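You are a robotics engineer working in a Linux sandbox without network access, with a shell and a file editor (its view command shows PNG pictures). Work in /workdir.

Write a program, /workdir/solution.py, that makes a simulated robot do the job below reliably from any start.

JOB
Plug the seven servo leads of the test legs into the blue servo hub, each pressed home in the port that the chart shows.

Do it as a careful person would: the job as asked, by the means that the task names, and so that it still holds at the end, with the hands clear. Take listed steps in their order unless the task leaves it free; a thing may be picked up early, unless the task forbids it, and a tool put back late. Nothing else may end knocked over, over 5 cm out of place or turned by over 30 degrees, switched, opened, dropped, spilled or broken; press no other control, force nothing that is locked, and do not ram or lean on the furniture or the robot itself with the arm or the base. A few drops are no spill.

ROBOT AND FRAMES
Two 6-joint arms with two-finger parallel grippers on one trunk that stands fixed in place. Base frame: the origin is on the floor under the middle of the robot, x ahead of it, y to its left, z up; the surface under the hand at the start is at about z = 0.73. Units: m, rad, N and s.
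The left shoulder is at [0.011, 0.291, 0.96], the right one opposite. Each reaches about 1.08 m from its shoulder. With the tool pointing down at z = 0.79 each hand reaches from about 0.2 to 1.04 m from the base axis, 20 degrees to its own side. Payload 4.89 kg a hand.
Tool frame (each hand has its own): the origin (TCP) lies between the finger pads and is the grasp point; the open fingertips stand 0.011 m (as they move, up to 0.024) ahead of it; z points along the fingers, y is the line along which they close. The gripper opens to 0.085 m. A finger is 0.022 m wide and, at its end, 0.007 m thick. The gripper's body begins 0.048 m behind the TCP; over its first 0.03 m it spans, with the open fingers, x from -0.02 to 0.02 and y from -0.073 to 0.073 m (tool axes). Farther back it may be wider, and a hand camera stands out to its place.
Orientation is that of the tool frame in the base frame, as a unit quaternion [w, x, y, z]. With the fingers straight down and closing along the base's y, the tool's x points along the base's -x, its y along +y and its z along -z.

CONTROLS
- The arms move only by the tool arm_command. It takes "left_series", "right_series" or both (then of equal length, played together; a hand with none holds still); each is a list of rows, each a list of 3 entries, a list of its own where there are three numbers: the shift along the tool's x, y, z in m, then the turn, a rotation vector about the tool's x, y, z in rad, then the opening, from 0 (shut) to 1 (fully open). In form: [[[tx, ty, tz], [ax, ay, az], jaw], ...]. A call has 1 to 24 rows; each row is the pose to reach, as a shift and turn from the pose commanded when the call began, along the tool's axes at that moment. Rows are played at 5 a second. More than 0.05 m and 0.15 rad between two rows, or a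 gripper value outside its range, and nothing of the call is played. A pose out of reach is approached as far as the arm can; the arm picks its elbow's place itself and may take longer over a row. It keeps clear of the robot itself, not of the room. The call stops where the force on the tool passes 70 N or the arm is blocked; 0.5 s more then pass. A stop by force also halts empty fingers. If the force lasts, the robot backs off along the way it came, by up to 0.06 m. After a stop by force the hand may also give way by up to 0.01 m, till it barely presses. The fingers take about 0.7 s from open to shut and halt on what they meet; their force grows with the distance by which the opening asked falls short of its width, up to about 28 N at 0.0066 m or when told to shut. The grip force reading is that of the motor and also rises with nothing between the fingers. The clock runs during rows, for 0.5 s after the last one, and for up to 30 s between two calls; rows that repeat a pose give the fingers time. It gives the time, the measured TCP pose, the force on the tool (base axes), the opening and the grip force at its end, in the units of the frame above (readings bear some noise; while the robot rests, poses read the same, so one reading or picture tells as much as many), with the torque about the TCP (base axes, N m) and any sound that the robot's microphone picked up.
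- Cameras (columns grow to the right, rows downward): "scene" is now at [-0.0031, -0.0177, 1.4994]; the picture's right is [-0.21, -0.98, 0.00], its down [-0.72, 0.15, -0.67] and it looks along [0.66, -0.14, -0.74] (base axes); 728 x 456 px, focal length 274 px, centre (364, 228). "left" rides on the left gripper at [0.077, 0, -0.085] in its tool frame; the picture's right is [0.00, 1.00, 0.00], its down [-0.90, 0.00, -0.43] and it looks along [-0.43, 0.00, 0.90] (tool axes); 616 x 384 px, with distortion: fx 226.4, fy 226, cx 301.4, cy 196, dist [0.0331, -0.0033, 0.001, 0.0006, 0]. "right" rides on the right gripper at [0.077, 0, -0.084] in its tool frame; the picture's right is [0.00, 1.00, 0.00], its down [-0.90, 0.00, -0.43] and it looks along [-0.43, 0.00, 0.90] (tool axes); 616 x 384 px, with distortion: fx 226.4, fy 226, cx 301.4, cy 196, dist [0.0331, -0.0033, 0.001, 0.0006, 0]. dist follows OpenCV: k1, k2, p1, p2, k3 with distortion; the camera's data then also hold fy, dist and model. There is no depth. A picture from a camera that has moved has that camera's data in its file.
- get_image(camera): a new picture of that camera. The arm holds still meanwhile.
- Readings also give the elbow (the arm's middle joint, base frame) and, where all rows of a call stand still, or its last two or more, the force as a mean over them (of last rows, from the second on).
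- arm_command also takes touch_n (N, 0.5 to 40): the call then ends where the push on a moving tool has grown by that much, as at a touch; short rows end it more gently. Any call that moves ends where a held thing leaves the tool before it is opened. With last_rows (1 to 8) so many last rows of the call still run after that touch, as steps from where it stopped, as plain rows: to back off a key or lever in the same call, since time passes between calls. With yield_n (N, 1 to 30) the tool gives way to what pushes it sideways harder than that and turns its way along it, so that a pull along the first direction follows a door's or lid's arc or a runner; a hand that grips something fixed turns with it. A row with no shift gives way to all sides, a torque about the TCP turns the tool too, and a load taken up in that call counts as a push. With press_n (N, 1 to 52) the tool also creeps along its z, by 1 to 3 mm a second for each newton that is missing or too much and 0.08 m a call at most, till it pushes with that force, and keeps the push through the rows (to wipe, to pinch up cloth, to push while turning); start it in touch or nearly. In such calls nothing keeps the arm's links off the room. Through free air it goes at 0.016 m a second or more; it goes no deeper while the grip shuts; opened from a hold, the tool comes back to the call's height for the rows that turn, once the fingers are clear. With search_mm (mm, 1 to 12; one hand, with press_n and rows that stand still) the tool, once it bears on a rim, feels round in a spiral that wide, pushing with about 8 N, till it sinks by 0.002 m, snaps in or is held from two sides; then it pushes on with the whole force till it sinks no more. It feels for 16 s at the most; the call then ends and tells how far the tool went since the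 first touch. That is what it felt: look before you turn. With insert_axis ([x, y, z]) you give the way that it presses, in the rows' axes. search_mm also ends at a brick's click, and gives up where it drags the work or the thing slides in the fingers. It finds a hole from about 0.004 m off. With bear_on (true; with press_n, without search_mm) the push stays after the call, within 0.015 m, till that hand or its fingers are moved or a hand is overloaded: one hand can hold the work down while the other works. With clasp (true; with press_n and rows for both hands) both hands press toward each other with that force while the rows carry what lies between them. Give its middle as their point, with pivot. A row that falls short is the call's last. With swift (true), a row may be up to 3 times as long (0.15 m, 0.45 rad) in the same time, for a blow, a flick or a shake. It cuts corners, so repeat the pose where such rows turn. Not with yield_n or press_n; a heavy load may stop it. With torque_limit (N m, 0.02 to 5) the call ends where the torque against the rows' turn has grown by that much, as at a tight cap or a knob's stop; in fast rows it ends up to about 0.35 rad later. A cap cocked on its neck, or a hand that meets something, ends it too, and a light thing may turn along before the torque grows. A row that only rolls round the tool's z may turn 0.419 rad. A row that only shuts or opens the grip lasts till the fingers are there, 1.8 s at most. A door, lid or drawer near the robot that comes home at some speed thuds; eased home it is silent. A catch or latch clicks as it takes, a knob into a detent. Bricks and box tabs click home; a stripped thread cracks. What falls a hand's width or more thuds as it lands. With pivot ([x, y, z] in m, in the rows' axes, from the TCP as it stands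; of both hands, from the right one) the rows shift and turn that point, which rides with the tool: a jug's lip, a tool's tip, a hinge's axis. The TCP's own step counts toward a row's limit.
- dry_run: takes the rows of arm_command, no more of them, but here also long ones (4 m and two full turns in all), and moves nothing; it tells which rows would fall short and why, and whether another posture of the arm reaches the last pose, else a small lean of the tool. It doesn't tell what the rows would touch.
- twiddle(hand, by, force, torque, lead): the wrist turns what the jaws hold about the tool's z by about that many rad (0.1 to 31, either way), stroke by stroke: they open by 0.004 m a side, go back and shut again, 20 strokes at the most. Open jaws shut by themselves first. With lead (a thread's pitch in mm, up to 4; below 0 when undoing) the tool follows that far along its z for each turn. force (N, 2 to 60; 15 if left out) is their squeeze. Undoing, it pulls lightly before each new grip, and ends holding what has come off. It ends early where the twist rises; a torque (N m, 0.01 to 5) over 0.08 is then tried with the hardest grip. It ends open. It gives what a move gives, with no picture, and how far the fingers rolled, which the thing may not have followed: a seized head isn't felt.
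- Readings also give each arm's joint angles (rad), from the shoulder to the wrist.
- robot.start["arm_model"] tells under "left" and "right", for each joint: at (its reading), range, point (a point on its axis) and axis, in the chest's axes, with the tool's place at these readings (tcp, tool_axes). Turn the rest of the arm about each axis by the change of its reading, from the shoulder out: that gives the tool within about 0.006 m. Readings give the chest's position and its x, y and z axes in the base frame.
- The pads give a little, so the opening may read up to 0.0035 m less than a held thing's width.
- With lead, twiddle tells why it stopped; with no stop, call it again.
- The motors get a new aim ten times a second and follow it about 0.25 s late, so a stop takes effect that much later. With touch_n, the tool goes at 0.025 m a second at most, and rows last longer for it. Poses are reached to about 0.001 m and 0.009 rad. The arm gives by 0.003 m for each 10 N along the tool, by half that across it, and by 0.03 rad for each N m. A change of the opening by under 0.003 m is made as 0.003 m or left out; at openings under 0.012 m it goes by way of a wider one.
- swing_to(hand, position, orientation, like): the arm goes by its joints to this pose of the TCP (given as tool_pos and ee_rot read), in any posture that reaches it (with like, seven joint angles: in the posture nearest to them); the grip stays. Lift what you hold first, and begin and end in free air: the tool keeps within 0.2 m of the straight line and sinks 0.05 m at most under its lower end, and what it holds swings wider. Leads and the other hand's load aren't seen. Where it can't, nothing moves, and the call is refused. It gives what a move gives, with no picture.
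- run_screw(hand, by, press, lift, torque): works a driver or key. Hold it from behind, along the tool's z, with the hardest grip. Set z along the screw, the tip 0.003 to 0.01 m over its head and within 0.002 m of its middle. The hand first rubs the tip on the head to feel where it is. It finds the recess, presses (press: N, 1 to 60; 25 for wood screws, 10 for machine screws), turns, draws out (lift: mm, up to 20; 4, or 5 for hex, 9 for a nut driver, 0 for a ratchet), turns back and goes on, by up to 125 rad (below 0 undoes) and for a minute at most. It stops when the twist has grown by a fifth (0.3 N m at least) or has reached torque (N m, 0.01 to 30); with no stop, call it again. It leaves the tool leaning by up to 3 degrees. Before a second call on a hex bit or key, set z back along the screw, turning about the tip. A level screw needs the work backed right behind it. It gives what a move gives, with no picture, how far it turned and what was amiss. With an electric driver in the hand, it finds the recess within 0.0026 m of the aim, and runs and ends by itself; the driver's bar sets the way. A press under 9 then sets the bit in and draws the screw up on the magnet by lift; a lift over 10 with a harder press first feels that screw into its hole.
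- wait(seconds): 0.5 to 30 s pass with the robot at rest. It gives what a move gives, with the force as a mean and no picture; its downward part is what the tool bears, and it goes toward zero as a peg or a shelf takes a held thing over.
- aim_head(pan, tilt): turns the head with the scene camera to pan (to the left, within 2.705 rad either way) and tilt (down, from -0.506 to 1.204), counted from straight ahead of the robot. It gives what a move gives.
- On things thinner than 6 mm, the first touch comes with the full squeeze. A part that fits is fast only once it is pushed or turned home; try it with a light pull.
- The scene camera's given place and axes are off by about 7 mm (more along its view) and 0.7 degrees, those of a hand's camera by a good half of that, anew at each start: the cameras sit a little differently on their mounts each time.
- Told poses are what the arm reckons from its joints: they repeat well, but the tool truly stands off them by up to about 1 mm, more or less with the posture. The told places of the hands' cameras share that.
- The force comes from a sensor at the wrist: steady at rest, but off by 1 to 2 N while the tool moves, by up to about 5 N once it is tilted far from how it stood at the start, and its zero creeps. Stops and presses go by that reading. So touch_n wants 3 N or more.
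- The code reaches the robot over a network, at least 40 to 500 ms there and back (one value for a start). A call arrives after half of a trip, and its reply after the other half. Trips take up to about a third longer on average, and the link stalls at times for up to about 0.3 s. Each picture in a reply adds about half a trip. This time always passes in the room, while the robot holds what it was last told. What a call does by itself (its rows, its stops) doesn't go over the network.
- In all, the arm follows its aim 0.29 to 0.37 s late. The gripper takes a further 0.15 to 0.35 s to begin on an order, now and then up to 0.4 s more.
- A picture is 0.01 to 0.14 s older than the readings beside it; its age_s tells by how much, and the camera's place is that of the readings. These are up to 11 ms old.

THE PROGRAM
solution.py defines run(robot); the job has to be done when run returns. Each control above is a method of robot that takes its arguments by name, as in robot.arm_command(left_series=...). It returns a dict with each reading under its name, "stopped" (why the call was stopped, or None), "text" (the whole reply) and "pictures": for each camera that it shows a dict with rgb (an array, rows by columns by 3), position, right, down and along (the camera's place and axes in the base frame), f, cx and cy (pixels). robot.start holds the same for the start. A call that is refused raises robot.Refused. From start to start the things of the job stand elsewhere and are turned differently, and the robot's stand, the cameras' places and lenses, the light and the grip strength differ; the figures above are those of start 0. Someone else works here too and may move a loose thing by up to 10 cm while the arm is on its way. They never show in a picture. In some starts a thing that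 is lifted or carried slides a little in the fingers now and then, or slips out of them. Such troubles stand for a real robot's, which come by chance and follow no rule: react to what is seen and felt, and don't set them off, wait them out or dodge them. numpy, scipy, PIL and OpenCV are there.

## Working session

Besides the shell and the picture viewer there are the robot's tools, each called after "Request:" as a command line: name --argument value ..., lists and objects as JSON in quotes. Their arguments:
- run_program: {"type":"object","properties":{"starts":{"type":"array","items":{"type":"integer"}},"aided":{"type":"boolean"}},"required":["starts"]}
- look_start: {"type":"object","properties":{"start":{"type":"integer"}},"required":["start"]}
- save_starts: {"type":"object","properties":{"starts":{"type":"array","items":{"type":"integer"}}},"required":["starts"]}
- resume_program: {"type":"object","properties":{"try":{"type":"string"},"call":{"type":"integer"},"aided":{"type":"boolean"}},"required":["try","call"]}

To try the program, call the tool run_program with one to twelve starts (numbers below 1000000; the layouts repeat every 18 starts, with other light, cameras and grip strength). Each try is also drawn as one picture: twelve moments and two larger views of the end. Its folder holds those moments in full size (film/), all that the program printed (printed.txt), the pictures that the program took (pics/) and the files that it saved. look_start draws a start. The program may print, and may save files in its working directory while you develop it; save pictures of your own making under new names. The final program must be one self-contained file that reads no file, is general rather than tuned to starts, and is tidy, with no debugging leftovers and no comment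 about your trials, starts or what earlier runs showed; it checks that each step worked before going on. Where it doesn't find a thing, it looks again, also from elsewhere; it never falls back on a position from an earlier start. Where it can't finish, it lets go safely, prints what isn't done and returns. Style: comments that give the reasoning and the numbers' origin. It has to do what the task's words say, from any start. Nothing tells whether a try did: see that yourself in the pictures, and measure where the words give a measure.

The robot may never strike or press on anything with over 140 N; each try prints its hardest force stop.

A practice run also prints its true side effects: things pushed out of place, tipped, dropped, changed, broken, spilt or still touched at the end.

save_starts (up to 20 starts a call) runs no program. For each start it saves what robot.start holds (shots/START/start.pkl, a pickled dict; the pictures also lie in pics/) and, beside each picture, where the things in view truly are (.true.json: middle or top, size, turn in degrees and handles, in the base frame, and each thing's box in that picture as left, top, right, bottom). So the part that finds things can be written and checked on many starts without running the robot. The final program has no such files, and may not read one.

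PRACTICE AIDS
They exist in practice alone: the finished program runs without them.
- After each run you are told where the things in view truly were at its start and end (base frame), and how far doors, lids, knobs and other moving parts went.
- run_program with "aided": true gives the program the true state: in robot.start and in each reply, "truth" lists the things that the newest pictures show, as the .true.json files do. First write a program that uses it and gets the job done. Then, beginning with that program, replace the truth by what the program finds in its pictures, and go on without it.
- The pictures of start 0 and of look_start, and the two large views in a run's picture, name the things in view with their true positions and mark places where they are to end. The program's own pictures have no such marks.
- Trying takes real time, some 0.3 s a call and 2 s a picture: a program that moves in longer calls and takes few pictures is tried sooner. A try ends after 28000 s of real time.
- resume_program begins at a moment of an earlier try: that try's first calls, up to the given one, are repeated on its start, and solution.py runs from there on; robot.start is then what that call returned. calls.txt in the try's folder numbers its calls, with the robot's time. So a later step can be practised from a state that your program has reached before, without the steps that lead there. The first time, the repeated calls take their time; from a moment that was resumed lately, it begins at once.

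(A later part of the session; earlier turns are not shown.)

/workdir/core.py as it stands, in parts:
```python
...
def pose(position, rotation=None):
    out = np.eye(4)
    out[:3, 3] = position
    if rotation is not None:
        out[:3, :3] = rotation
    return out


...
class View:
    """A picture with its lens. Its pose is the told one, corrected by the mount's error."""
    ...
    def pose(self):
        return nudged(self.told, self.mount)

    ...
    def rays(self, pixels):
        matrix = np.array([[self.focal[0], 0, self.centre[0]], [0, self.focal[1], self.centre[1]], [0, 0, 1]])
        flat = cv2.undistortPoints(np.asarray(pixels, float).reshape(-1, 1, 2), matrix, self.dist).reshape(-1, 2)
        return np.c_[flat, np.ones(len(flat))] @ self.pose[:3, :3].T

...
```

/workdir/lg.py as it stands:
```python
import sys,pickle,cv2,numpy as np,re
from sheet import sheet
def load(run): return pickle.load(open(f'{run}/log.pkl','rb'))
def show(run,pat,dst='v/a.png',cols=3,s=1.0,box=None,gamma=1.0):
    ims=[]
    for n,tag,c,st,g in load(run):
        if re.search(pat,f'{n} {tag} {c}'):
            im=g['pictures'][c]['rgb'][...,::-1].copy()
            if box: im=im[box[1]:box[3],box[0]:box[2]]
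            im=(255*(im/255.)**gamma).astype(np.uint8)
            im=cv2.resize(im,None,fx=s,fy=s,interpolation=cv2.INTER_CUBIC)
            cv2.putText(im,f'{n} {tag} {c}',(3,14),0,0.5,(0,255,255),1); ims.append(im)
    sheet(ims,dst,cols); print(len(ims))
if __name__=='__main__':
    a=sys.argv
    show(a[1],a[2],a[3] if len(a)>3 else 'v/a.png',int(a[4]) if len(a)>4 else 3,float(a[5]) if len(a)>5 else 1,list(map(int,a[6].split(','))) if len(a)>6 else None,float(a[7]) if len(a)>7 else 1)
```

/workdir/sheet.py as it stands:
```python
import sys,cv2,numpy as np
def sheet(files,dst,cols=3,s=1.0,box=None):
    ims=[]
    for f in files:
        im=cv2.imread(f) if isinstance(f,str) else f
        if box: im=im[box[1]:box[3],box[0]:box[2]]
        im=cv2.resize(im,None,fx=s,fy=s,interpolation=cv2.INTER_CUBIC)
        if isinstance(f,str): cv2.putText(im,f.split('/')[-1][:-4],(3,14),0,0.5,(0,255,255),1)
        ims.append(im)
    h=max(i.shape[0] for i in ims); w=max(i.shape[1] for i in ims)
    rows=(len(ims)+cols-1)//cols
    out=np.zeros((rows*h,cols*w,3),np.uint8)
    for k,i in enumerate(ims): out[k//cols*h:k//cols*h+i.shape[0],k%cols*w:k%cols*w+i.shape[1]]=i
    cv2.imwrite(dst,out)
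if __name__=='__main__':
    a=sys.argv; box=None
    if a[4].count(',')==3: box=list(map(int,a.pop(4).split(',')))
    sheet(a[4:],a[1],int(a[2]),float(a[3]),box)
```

```bash
cd /workdir && grep -A30 'yellow hover' runs/013_start5/printed.txt | head -34 | cut -c1-200; grep -A28 'purple hover' runs/013_start11/printed.txt | cut -c1-200;  grep -A14 'orange hover' runs/013_start11/printed.txt | cut -c1-200
```

```text
#101 yellow hover [0.606, -0.055, 0.781] yaw 90.0 tilt 0 expected [ 0.6057 -0.0554  0.7821] [-3.0, 1.6, 1.4]
  push 0 0 [-0.7672  0.2025  7.2024] [-0.8  0.2  6.8]
  push 0 1 [-0.8937 -0.1997  5.7208] [-2.   0.8 15.7]
  push 0 2 [-0.9805 -0.3621  5.3117] [-2.  -0.5 19.7]
    no snap [0.606, -0.056, 0.775] yaw 90.0 tilt 1
  push -2 0 [-2.7929  0.3431  8.8202] [-2.2  1.1 10.2]
  push -2 1 [-2.8213  0.4431  8.8409] [-2.7  2.6 19.9]
    no snap [0.604, -0.056, 0.779] yaw 90.0 tilt 1
  push 2 0 [0.9269 0.0751 8.7765] [-3.5  1.6 10.9]
  push 2 1 [0.8322 0.0053 8.7029] [-2.3  2.7 19.5]
    no snap [0.608, -0.056, 0.778] yaw 91.0 tilt 1
  push -4 0 [-4.3596  0.0305  8.9667] [-1.3  1.4 10.5]
  push -4 1 [-4.3677 -0.113   8.9029] [-2.6  2.9 20.2]
    no snap [0.602, -0.056, 0.778] yaw 91.0 tilt 1
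  push 4 0 [ 2.9464 -0.5248  8.592 ] [-2.6 -2.3  9.8]
  push 4 1 [ 2.8655 -0.4702  8.4491] [-1.5  1.7 19.8]
    no snap [0.61, -0.056, 0.778] yaw 91.0 tilt 1
STOPPED yellow no way in 0.0147
[0.611, -0.056, 0.781] yaw 90.0 tilt 1 0.0147
   #130 heard thud stop None
[0.54, -0.008, 0.743] yaw 135.0 tilt 53
#134 orange lies [0.54, -0.256, 0.735] yaw 93.0 tilt 90
orange near [0.54, -0.256, 0.735] yaw 93.0 tilt 90
grip 0.0147 [1.2, 0.8, 1.4] [-0.0164 -0.4551  0.4195]
orange lifted [0.54, -0.257, 0.751] yaw 93.0 tilt 90 expected [ 0.5401 -0.256   0.7509]
#142 orange staged [0.606, -0.085, 0.815] yaw 90.0 tilt 1 expected [ 0.6061 -0.0846  0.8146] [-1.6, -0.3, -1.9] 0.0147
#144 orange hover [0.605, -0.085, 0.782] yaw 90.0 tilt 1 expected [ 0.6055 -0.0842  0.7815] [-1.2, -0.8, -1.5]
  push 0 0 [-0.0146  0.4897  7.0243] [-0.4 -0.4  6.2]
  push 0 1 [-0.0331  0.7099  4.0663] [-0.7 -1.2 13.8]
   #147 heard snap stop None
  push 0 2 [0.0139 0.9553 0.4034] [-1.3 -1.5 12.5]
#69 purple hover [0.555, -0.049, 0.782] yaw 90.0 tilt 1 expected [ 0.5549 -0.049   0.7818] [-0.3, 0.9, -0.5]
  push 0 0 [ 0.1613 -0.2289  7.7257] [ 2.7 -0.8  8.5]
  push 0 1 [ 0.1925 -0.5653  7.4117] [-1.4 -2.4 18.6]
    no snap [0.555, -0.049, 0.777] yaw 90.0 tilt 2
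  push -2 0 [-2.9389  0.0809  9.0256] [-1.  -1.8 12.6]
  push -2 1 [-2.9076  0.1254  9.0117] [-2.1 -2.7 20.7]
    no snap [0.553, -0.049, 0.779] yaw 89.0 tilt 2
  push 2 0 [0.445  0.499  8.3338] [-3.1 -1.8 10. ]
  push 2 1 [ 0.4926 -0.4197  7.5118] [-2.1 -5.4 20. ]
  push 2 2 [ 0.4925 -0.5836  7.5117] [-2.1 -5.4 20.1]
    no snap [0.556, -0.049, 0.777] yaw 90.0 tilt 1
  push -4 0 [-4.7386  0.199   8.9258] [-0.8 -0.5 11.3]
  push -4 1 [-4.8398  0.1802  8.8669] [-1.7 -1.9 22.1]
    no snap [0.55, -0.049, 0.778] yaw 90.0 tilt 1
  push 4 0 [ 3.6614 -0.001   8.7258] [-0.4 -1.2 11.9]
  push 4 1 [3.64   0.0802 8.7504] [-1.4 -2.  19.7]
    no snap [0.559, -0.049, 0.778] yaw 90.0 tilt 1
STOPPED purple no way in 0.0147
[0.559, -0.049, 0.781] yaw 90.0 tilt 0 0.0147
[0.556, -0.048, 0.777] yaw 12.0 tilt 42
#102 yellow lies [0.499, 0.219, 0.735] yaw 92.0 tilt 90
yellow near [0.499, 0.219, 0.735] yaw 92.0 tilt 90
grip 0.0154 [-0.4, -3.4, 1.7] [ 0.3711  0.2298 -0.0697]
yellow lifted [0.499, 0.219, 0.751] yaw 92.0 tilt 90 expected [0.4989 0.2189 0.7516]
#111 yellow staged [0.556, -0.106, 0.814] yaw 90.0 tilt 1 expected [ 0.5552 -0.1061  0.8145] [2.2, 1.1, -1.3] 0.0147
#113 yellow hover [0.555, -0.106, 0.782] yaw 90.0 tilt 1 expected [ 0.5551 -0.1059  0.7818] [2.8, 1.9, -0.8]
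  push 0 0 [0.645  0.3255 7.1002] [ 2.2 -0.7  5.9]
  push 0 1 [0.6607 0.4678 5.0881] [ 0.   2.3 13.2]
   #116 heard snap stop None
#134 orange hover [0.555, -0.133, 0.781] yaw 90.0 tilt 1 expected [ 0.5545 -0.133   0.7814] [0.6, 1.3, -1.0]
  push 0 0 [-0.234  -0.003   8.2185] [-1.3 -1.   9.4]
  push 0 1 [-0.3891 -0.3087  7.891 ] [-2.9 -5.4 22.5]
    no snap [0.555, -0.133, 0.777] yaw 90.0 tilt 2
  push -2 0 [-2.586  -0.2642  9.1555] [-1.4 -1.9 12.2]
  push -2 1 [-2.6561 -0.1819  9.137 ] [-2.  -2.7 20.7]
    no snap [0.553, -0.133, 0.779] yaw 90.0 tilt 2
  push 2 0 [ 0.5183 -0.1275  8.0811] [-2.4 -2.   9.9]
  push 2 1 [ 0.329 -0.645  5.246] [-1.5 -4.7 15. ]
   #147 heard snap stop None
  push 2 2 [ 0.2815 -0.7449  1.3086] [-1.7 -4.  14.2]
  push 2 3 [ 0.2436 -0.7627  1.237 ] [-2.3 -4.9 21. ]
  eased [ 0.3025 -0.7469  1.2915] [ 0.  -0.3  3.2]
#150 orange home [0.556, -0.134, 0.77] yaw 90.0 tilt 0
opened [-0.6, -1.6, 1.4] 0.0195
```

```bash
cd /workdir && python3 lg.py runs/013_start11 'green (above|near|stopped)|purple (hover|stopped)' v/a.png 3 1.0
```

```text
12
```

View /workdir/v/a.png

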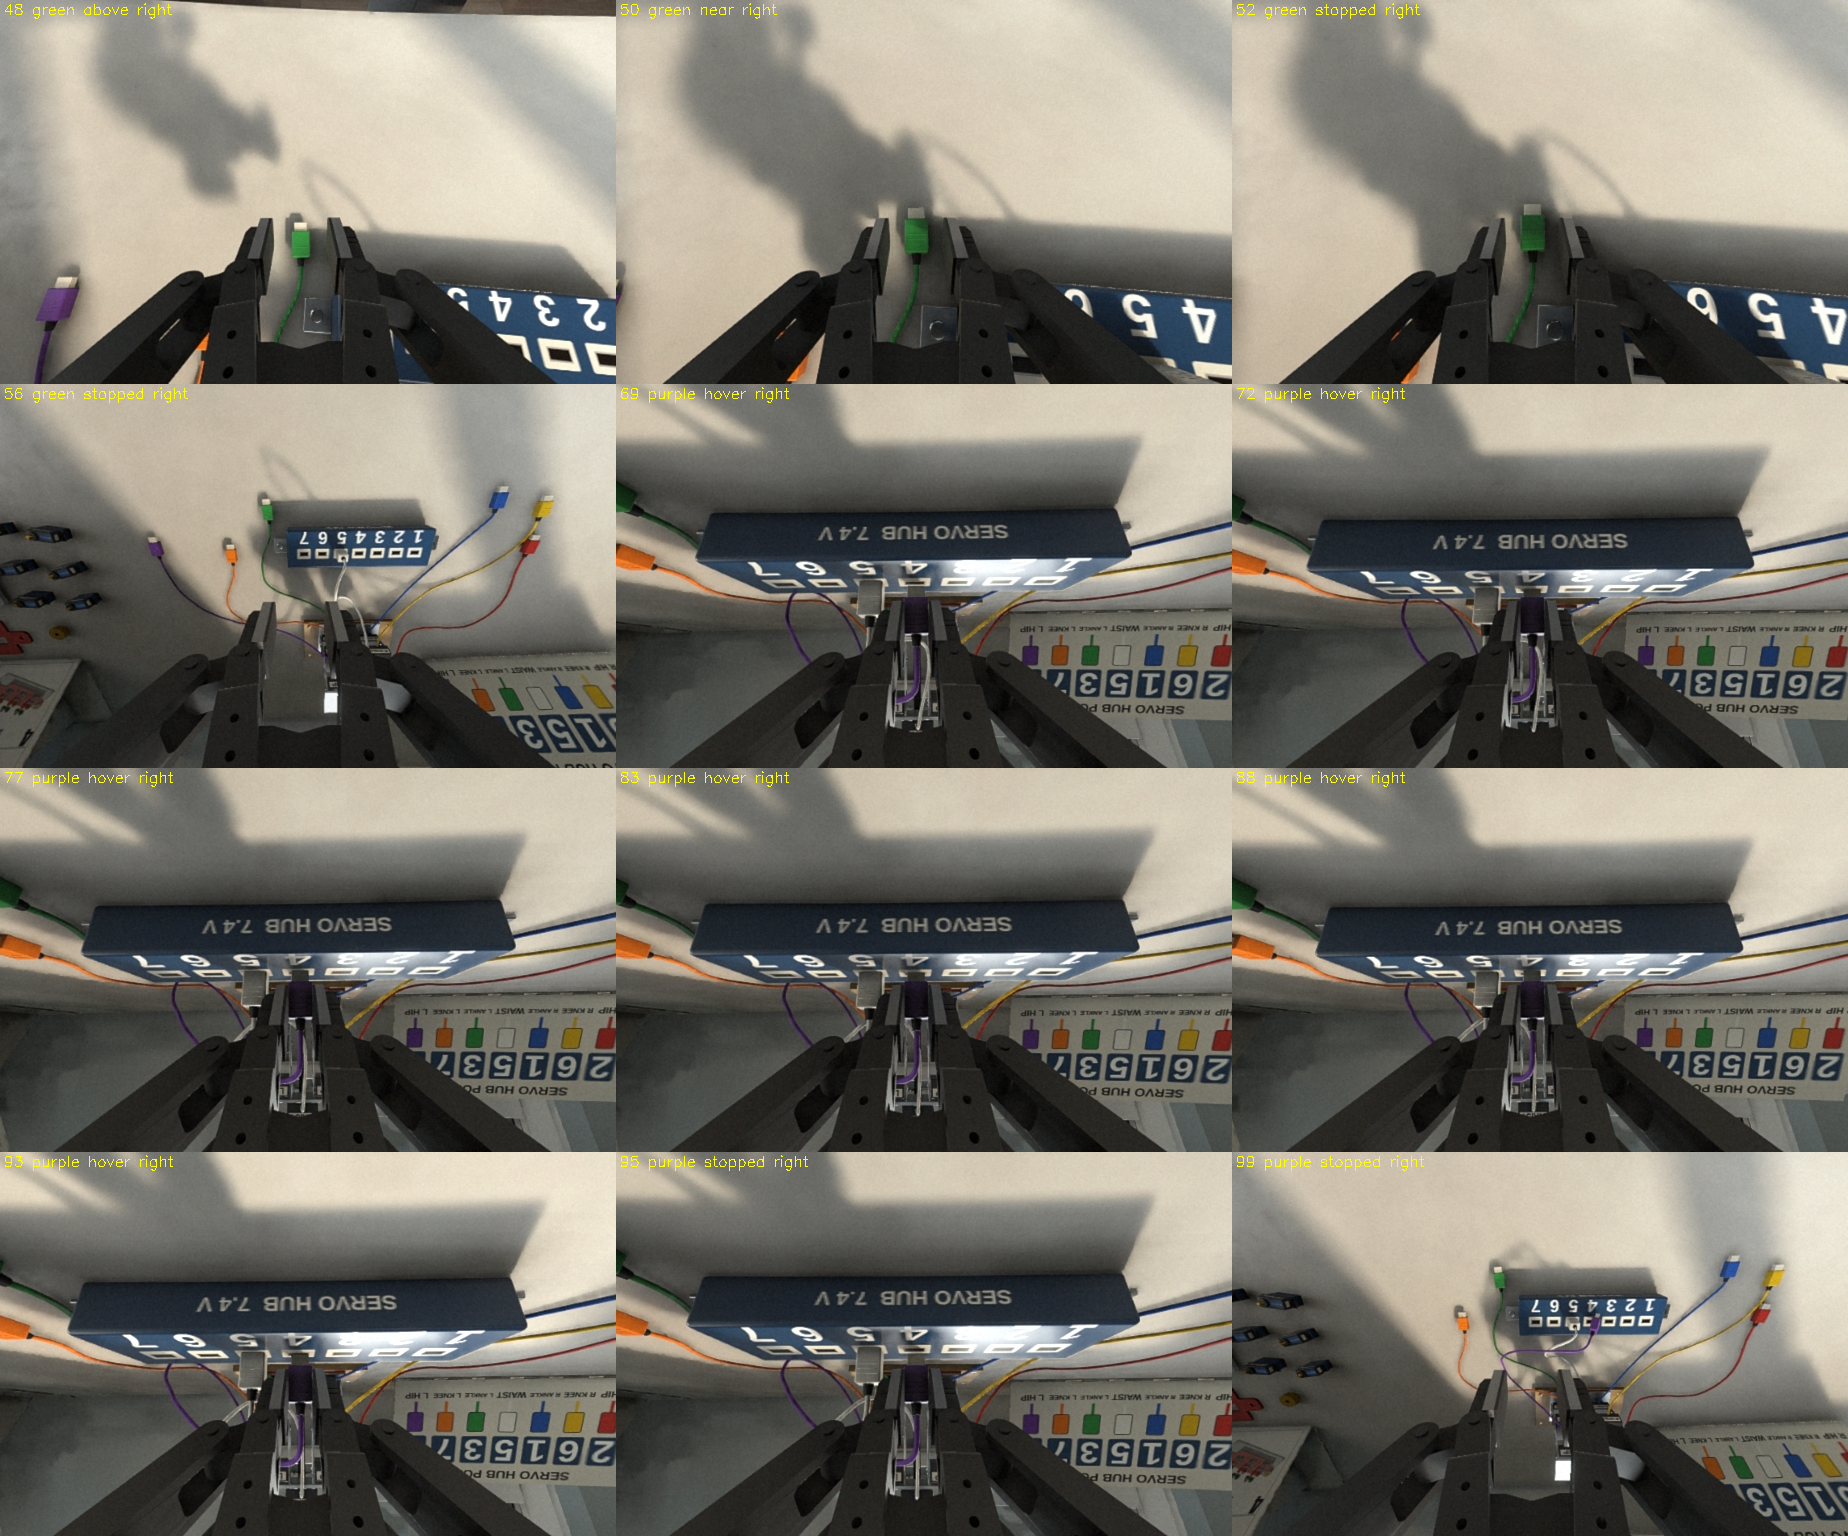

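```bash
cd /workdir && cat > t1.py <<'E'
from lg import load
import numpy as np, json
for s in (2,5,7,11,16):
    L=load(f'runs/013_start{s}'); last={}
    print('==',s)
    for n,tag,c,st,g in L:
        for t in g.get('truth',[]):
            if 'plug' not in t['name']: continue
            col=t['name'].split()[0]
            key=(tuple(t['centre']),t['tilt'],t['yaw'])
            if col in last and not tag.startswith(col):
                d=np.abs(np.array(key[0])-last[col][0]).max()
                if d>0.0015 or abs(key[1]-last[col][1])>=2: print(n,tag,col,last[col],'->',key)
            if col not in last or tag.startswith(col) or np.abs(np.array(key[0])-last[col][0]).max()>0.0015 or abs(key[1]-last[col][1])>=2: last[col]=key
L=load('runs/013_start11')
for n,tag,c,st,g in L:
    if n in (50,52): print(n,st['right_tool_pos'],st['right_wrist_force'],st['right_torque'])
L=load('runs/013_start2')
for n,tag,c,st,g in L:
    if 'white' in tag: print(n,tag,st['right_tool_pos'],st['right_ee_rot'],st['right_wrist_force'],st['right_torque'])
for t in L[0][4]['truth']: print({k:v for k,v in t.items() if k!='box'})
E
python3 t1.py
```

```text
== 2
97 orange above yellow ((0.557, -0.206, 0.77), 3, 90.0) -> ((0.556, -0.206, 0.771), 1, 90.0)
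138 blue above green ((0.556, -0.122, 0.77), 0, 90.0) -> ((0.556, -0.123, 0.771), 2, 90.0)
158 check red ((0.556, -0.094, 0.77), 1, 90.0) -> ((0.556, -0.095, 0.771), 4, 91.0)
158 check blue ((0.557, -0.066, 0.77), 3, 90.0) -> ((0.556, -0.066, 0.77), 1, 90.0)
== 5
90 yellow above white ((0.606, -0.028, 0.77), 0, 90.0) -> ((0.606, -0.029, 0.771), 6, 91.0)
90 yellow above green ((0.606, 0.028, 0.77), 1, 90.0) -> ((0.606, 0.03, 0.771), 7, 90.0)
131 yellow stopped white ((0.606, -0.029, 0.771), 6, 91.0) -> ((0.607, -0.027, 0.771), 5, 89.0)
165 red hover green ((0.606, 0.03, 0.771), 7, 90.0) -> ((0.606, 0.028, 0.772), 1, 90.0)
175 blue above green ((0.606, 0.028, 0.772), 1, 90.0) -> ((0.606, 0.027, 0.772), 4, 90.0)
195 check yellow ((0.54, -0.008, 0.743), 53, 135.0) -> ((0.541, -0.006, 0.741), 59, 135.0)
== 7
77 purple above green ((0.607, -0.072, 0.77), 3, 90.0) -> ((0.606, -0.072, 0.771), 1, 90.0)
98 yellow above white ((0.606, -0.128, 0.77), 0, 89.0) -> ((0.606, -0.129, 0.771), 5, 90.0)
98 yellow above green ((0.606, -0.072, 0.771), 1, 90.0) -> ((0.606, -0.071, 0.771), 5, 90.0)
115 yellow home white ((0.606, -0.129, 0.771), 5, 90.0) -> ((0.606, -0.128, 0.771), 2, 90.0)
120 orange above yellow ((0.607, -0.156, 0.77), 3, 90.0) -> ((0.606, -0.156, 0.771), 1, 90.0)
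120 orange above white ((0.606, -0.128, 0.771), 2, 90.0) -> ((0.606, -0.127, 0.771), 4, 89.0)
160 blue above green ((0.606, -0.071, 0.771), 5, 90.0) -> ((0.607, -0.073, 0.771), 4, 89.0)
180 check red ((0.606, -0.044, 0.77), 1, 90.0) -> ((0.606, -0.045, 0.771), 3, 90.0)
180 check blue ((0.607, -0.016, 0.77), 3, 90.0) -> ((0.606, -0.016, 0.771), 1, 90.0)
== 11
124 orange above white ((0.556, -0.077, 0.77), 0, 90.0) -> ((0.556, -0.077, 0.771), 3, 89.0)
132 orange staged purple ((0.556, -0.048, 0.777), 42, 12.0) -> ((0.559, -0.048, 0.776), 49, -1.0)
155 red above purple ((0.559, -0.048, 0.776), 49, -1.0) -> ((0.559, -0.049, 0.776), 52, -5.0)
== 16
91 yellow above white ((0.606, -0.028, 0.77), 0, 89.0) -> ((0.606, -0.029, 0.771), 5, 90.0)
91 yellow above green ((0.606, 0.028, 0.77), 1, 90.0) -> ((0.606, 0.029, 0.771), 5, 89.0)
108 yellow home white ((0.606, -0.029, 0.771), 5, 90.0) -> ((0.606, -0.029, 0.771), 2, 90.0)
113 orange above white ((0.606, -0.029, 0.771), 2, 90.0) -> ((0.606, -0.027, 0.771), 5, 89.0)
150 red home green ((0.606, 0.029, 0.771), 5, 89.0) -> ((0.606, 0.028, 0.771), 2, 89.0)
154 blue above red ((0.607, 0.056, 0.77), 3, 90.0) -> ((0.606, 0.056, 0.771), 1, 90.0)
154 blue above green ((0.606, 0.028, 0.771), 2, 89.0) -> ((0.606, 0.027, 0.771), 5, 89.0)
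174 check red ((0.606, 0.056, 0.771), 1, 90.0) -> ((0.606, 0.055, 0.771), 3, 91.0)
50 [0.5127, -0.1869, 0.7673] [-1.4, -0.7, -1.7] [0.03, 0.07, -0.02]
52 [0.5137, -0.1869, 0.7618] [-1.9, 0.1, -1.4] [-0.06, 0.07, 0.07]
28 white stopped [0.6461, -0.1037, 0.8504] [-0.29, 0.604, 0.698, 0.252] [-6.1, 2.3, -1.6] [0.03, -0.34, -0.29]
32 white stopped [0.5203, -0.14, 1.0006] [0.0, -0.001, 1.0, -0.001] [0.3, 0.1, -0.4] [0.0, 0.05, 0.0]
{'name': 'red lead', 'centre': [0.662, 0.026, 0.759], 'corners': [[0.534, 0.138, 0.735], [0.708, -0.115, 0.849], [0.719, -0.116, 0.85], [0.599, 0.137, 0.732]], 'top_z': 0.85}
{'name': 'red plug', 'centre': [0.516, 0.137, 0.735], 'size': [0.015, 0.011, 0.037], 'yaw': 96.0, 'tilt': 90, 'foot_top_z': [0.73, 0.741]}
{'name': 'yellow lead', 'centre': [0.663, 0.003, 0.747], 'corners': [[0.568, 0.079, 0.735], [0.692, -0.115, 0.801], [0.703, -0.116, 0.801], [0.647, 0.084, 0.732]], 'top_z': 0.801}
{'name': 'yellow plug', 'centre': [0.55, 0.08, 0.735], 'size': [0.015, 0.011, 0.037], 'yaw': 89.0, 'tilt': 90, 'foot_top_z': [0.73, 0.741]}
{'name': 'blue lead', 'centre': [0.643, -0.026, 0.735], 'corners': [[0.547, 0.032, 0.735], [0.719, -0.116, 0.752], [0.719, -0.116, 0.752], [0.6, 0.041, 0.732]], 'top_z': 0.752}
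{'name': 'blue plug', 'centre': [0.53, 0.03, 0.735], 'size': [0.015, 0.011, 0.037], 'yaw': 98.0, 'tilt': 90, 'foot_top_z': [0.73, 0.741]}
{'name': 'white lead', 'centre': [0.675, -0.151, 0.779], 'corners': [[0.636, -0.168, 0.732], [0.655, -0.18, 0.732], [0.719, -0.15, 0.877], [0.646, -0.105, 0.735]], 'top_z': 0.877}
{'name': 'white plug', 'centre': [0.644, -0.088, 0.735], 'size': [0.015, 0.011, 0.037], 'yaw': 8.0, 'tilt': 90, 'foot_top_z': [0.73, 0.741]}
{'name': 'green lead', 'centre': [0.609, -0.262, 0.737], 'corners': [[0.497, -0.341, 0.736], [0.497, -0.341, 0.736], [0.719, -0.184, 0.752], [0.719, -0.184, 0.752]], 'top_z': 0.752}
{'name': 'green plug', 'centre': [0.479, -0.34, 0.735], 'size': [0.015, 0.011, 0.037], 'yaw': 86.0, 'tilt': 90, 'foot_top_z': [0.73, 0.741]}
{'name': 'orange lead', 'centre': [0.667, -0.293, 0.747], 'corners': [[0.566, -0.349, 0.735], [0.655, -0.365, 0.732], [0.704, -0.184, 0.801], [0.692, -0.185, 0.8]], 'top_z': 0.801}
{'name': 'orange plug', 'centre': [0.548, -0.352, 0.735], 'size': [0.015, 0.011, 0.037], 'yaw': 98.0, 'tilt': 90, 'foot_top_z': [0.73, 0.741]}
{'name': 'purple lead', 'centre': [0.665, -0.334, 0.76], 'corners': [[0.549, -0.464, 0.735], [0.606, -0.459, 0.732], [0.719, -0.184, 0.85], [0.708, -0.185, 0.849]], 'top_z': 0.85}
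{'name': 'purple plug', 'centre': [0.532, -0.463, 0.735], 'size': [0.015, 0.011, 0.037], 'yaw': 85.0, 'tilt': 90, 'foot_top_z': [0.73, 0.741]}
{'name': 'mini servo', 'centre': [0.526, -0.61, 0.749], 'size': [0.043, 0.016, 0.038], 'yaw': -99.0, 'tilt': 0, 'foot_top_z': [0.73, 0.768]}
{'name': 'mini servo', 'centre': [0.584, -0.61, 0.749], 'size': [0.043, 0.016, 0.038], 'yaw': -78.0, 'tilt': 0, 'foot_top_z': [0.73, 0.768]}
```

```bash
cd /workdir && python3 - <<'E'
import json,glob
for s in (2,5,11):
    names={}
    for f in glob.glob(f'shots/{s}/pics/*.true.json')+glob.glob(f'shots/{s}/*.true.json'):
        d=json.load(open(f))
        d=d if isinstance(d,list) else d.get('things',d)
        for t in d:
            if 'plug' in t['name'] or 'lead' in t['name'] or 'port' in t['name']: continue
            names[t['name']+str(t.get('centre'))]={k:v for k,v in t.items() if k not in('box','name')}
    print(s)
    for k,v in names.items(): print('  ',k.split('[')[0],v)
    break
E
python3 lg.py runs/013_start2 'overview|calib' v/a.png 3 1.0
```

```text
2
   mini servo {'centre': [0.642, -0.61, 0.749], 'size': [0.043, 0.016, 0.038], 'yaw': -82.0, 'tilt': 0, 'foot_top_z': [0.73, 0.768]}
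10
```

View /workdir/v/a.png

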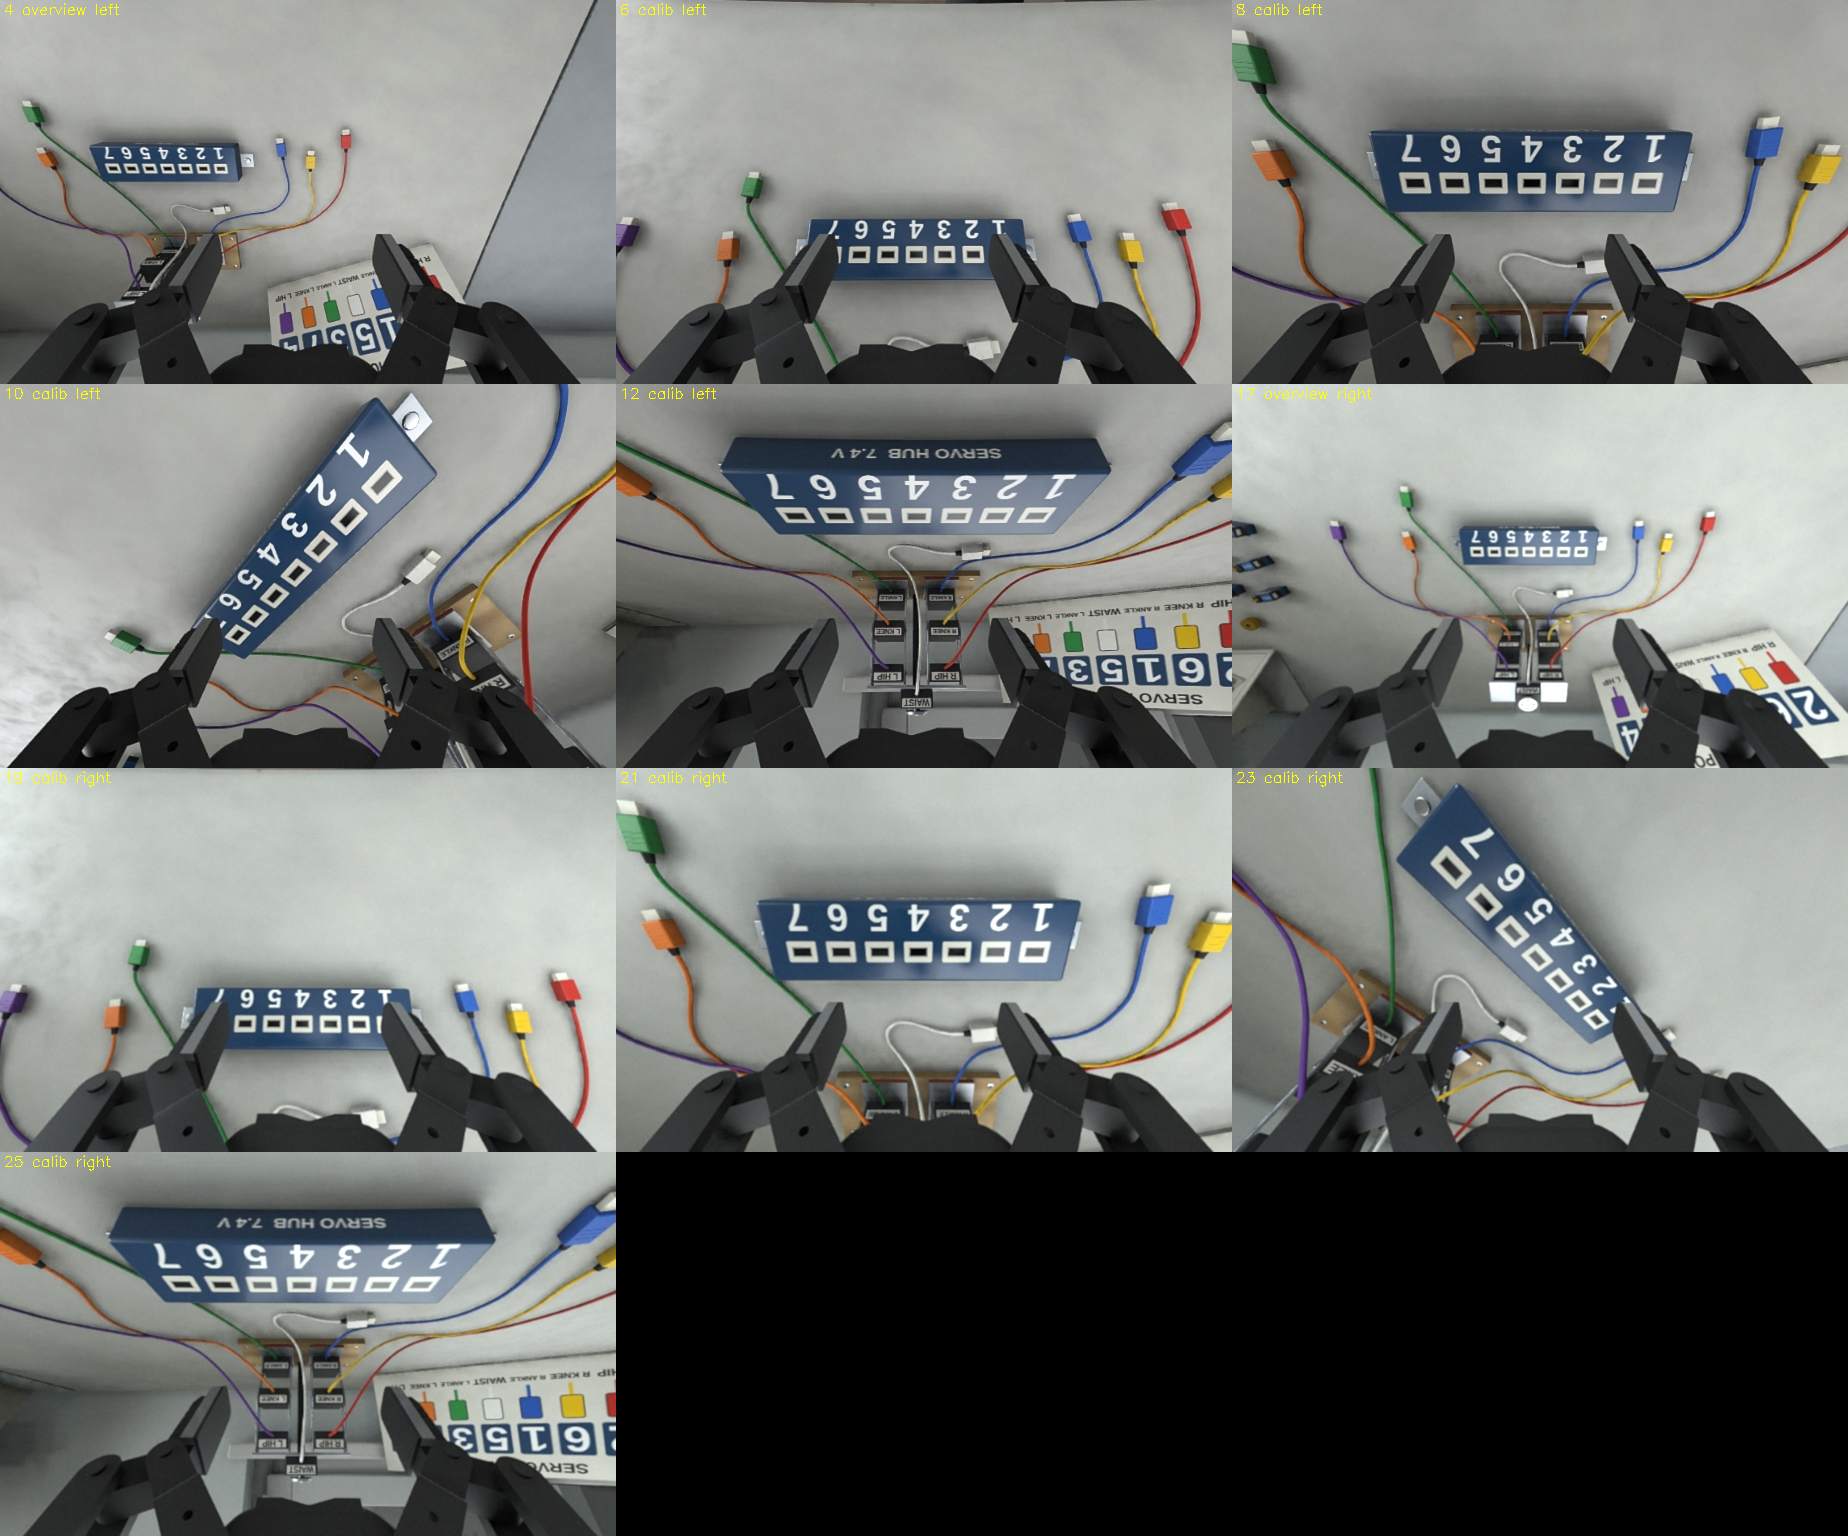

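```bash
cd /workdir && cat > t1.py <<'E'
from lg import load
import numpy as np, json
for r in ['006_start1','013_start2','013_start5','013_start7','013_start11','013_start16']:
    L=load(f'runs/{r}'); first={}
    print('==',r)
    for n,tag,c,st,g in L:
        for t in g.get('truth',[]):
            if 'plug' not in t['name']: continue
            col=t['name'].split()[0]
            first.setdefault(col,t)
            if tag==col+' near':
                d=np.array(t['centre'])-first[col]['centre']
                if np.abs(d).max()>0.002 or col=='white': print(col,first[col]['centre'],first[col]['yaw'],'->',t['centre'],t['yaw'])
names=set()
for n,tag,c,st,g in L:
    for t in g.get('truth',[]):
        if 'plug' not in t['name'] and 'lead' not in t['name'] and t['name'] not in names:
            names.add(t['name']); print({k:v for k,v in t.items() if k!='box'})
E
python3 t1.py; python3 lg.py runs/013_start2 '^(12|25|10|21) ' v/a.png 2 3.0 180,130,480,384 0.7
```

```text
== 006_start1
white [0.635, 0.003, 0.735] -6.0 -> [0.635, 0.003, 0.735] -6.0
== 013_start2
== 013_start5
white [0.66, 0.062, 0.735] 7.0 -> [0.66, 0.062, 0.735] 7.0
== 013_start7
white [0.684, -0.03, 0.735] -1.0 -> [0.684, -0.03, 0.735] 2.0
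== 013_start11
white [0.631, -0.048, 0.735] -3.0 -> [0.631, -0.048, 0.735] -3.0
== 013_start16
white [0.673, 0.058, 0.735] -4.0 -> [0.673, 0.058, 0.735] -4.0
{'name': 'mini servo', 'centre': [0.576, -0.46, 0.749], 'size': [0.043, 0.016, 0.038], 'yaw': -99.0, 'tilt': 0, 'foot_top_z': [0.73, 0.768]}
{'name': 'port chart', 'centre': [0.922, 0.176, 0.815], 'size': [0.36, 0.12, 0.17], 'yaw': -78.0, 'tilt': 0, 'foot_top_z': [0.73, 0.9]}
4
```

View /workdir/v/a.png

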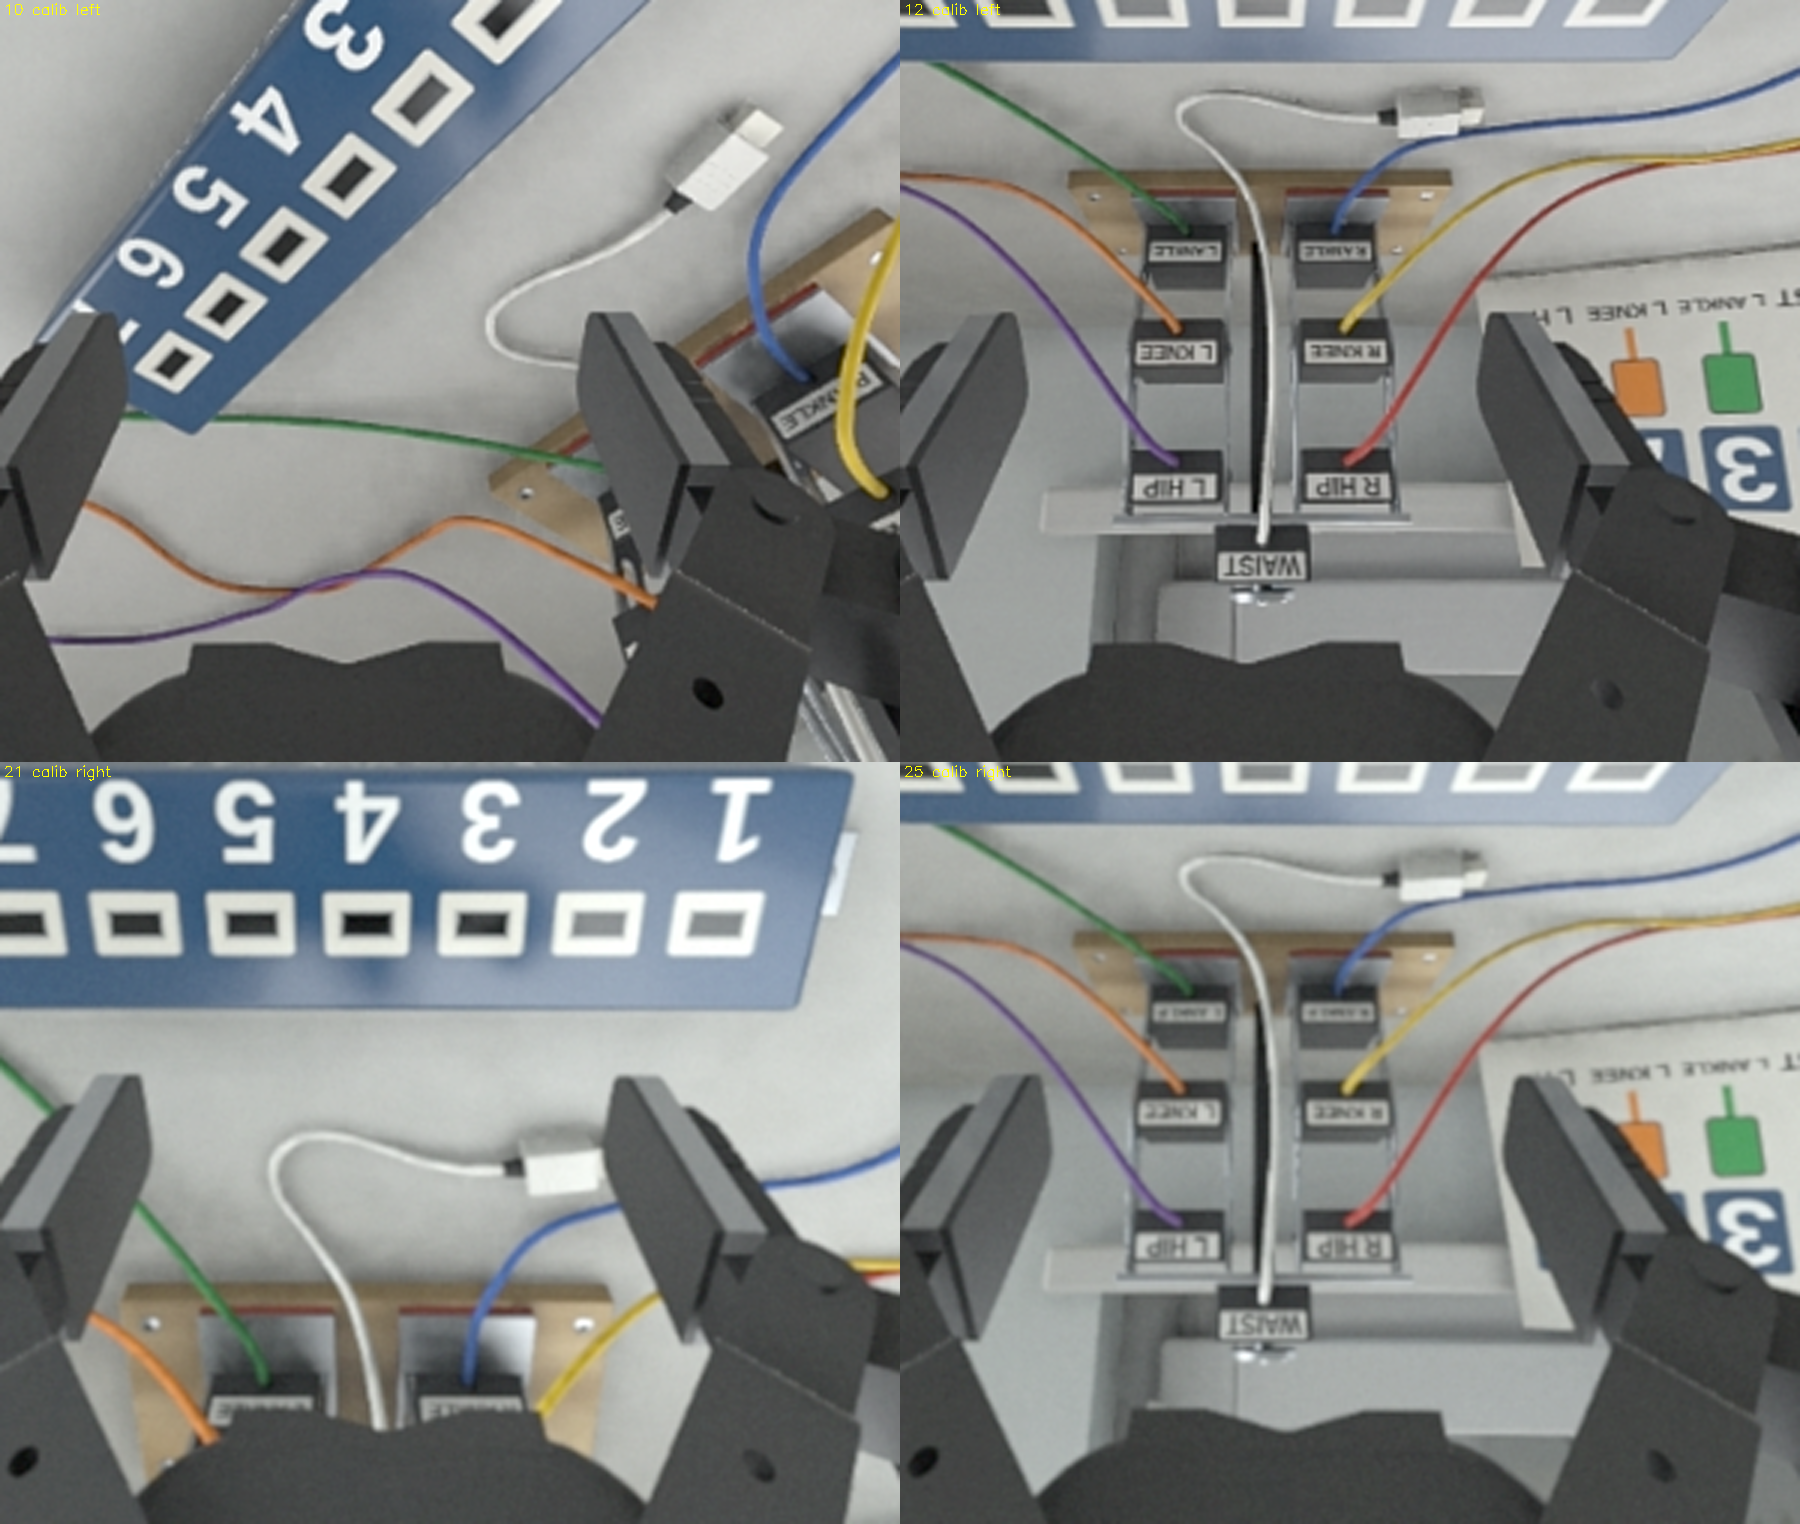

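```bash
cd /workdir && cat > t2.py <<'E'
from lg import load
from core import *
np.set_printoptions(precision=4,suppress=True)
L=load('runs/013_start2')
M={'left':np.array([0.0014,0.0006,-0.008,0.0035,0.0073,0.0007]),'right':np.array([-0.0025,0.0001,-0.0074,0.0011,0.0017,-0.0027])}
V={n:View(g['pictures'][c],M[c]) for n,tag,c,st,g in L if c!='scene'}
hub=np.array([0.556,-0.15,0.73])
def px(X,Y): return ((X%900)/3+180-1/3,(Y%762)/3+130-1/3)
def tri(*obs):
    A=np.zeros((3,3)); b=np.zeros(3)
    for n,p in obs:
        r=V[n].rays([px(*p)])[0]; r/=np.linalg.norm(r); P=np.eye(3)-np.outer(r,r); A+=P; b+=P@V[n].pose[:3,3]
    return np.linalg.solve(A,b)-hub
def onx(n,p,x):
    r=V[n].rays([px(*p)])[0]; o=V[n].pose[:3,3]-hub; return o+r*(x-o[0])/r[0]
def onz(n,p,z):
    r=V[n].rays([px(*p)])[0]; o=V[n].pose[:3,3]-hub; return o+r*(z-o[2])/r[2]
print('plate corner low',onz(12,(1071,171),0),onz(12,(1451,171),0),onz(21,(127,1285),0),onz(21,(608,1285),0))
print('plate top',tri((12,(1069,184)),(21,(122,1298))),tri((12,(1453,184)),(21,(611,1299))))
print('foot',tri((12,(1286,196)),(21,(398,1315))),tri((12,(1388,196)),(21,(536,1315))))
print('ankle servo',tri((12,(1294,224)),(21,(416,1376))))
print('bar',onx(12,(1114,517),0.163),onx(12,(1411,517),0.163),'waist top',onx(12,(1217,582),0.163),onx(12,(1310,582),0.163),onx(12,(1262,602),0.18))
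print('plate back',onz(12,(1108,257),0.006))
E
python3 t2.py; python3 lg.py runs/013_start5 'white (above|near|lifted|staged|hover|home)' v/a.png 3 1.0
```

```text
plate corner low [ 0.1483 -0.0851  0.    ] [0.1491 0.0864 0.    ] [ 0.1442 -0.085   0.    ] [0.1439 0.0858 0.    ]
plate top [ 0.1379 -0.0821  0.0116] [0.1375 0.0824 0.0121]
foot [0.1406 0.0108 0.0162] [0.1393 0.0553 0.0171]
ankle servo [0.163  0.0161 0.0201]
bar [ 0.163  -0.0562  0.1407] [0.163  0.0571 0.1414] waist top [ 0.163  -0.0165  0.1624] [0.163  0.0177 0.1627] [0.18   0.0001 0.1705]
plate back [ 0.2459 -0.0876  0.006 ]
6
```

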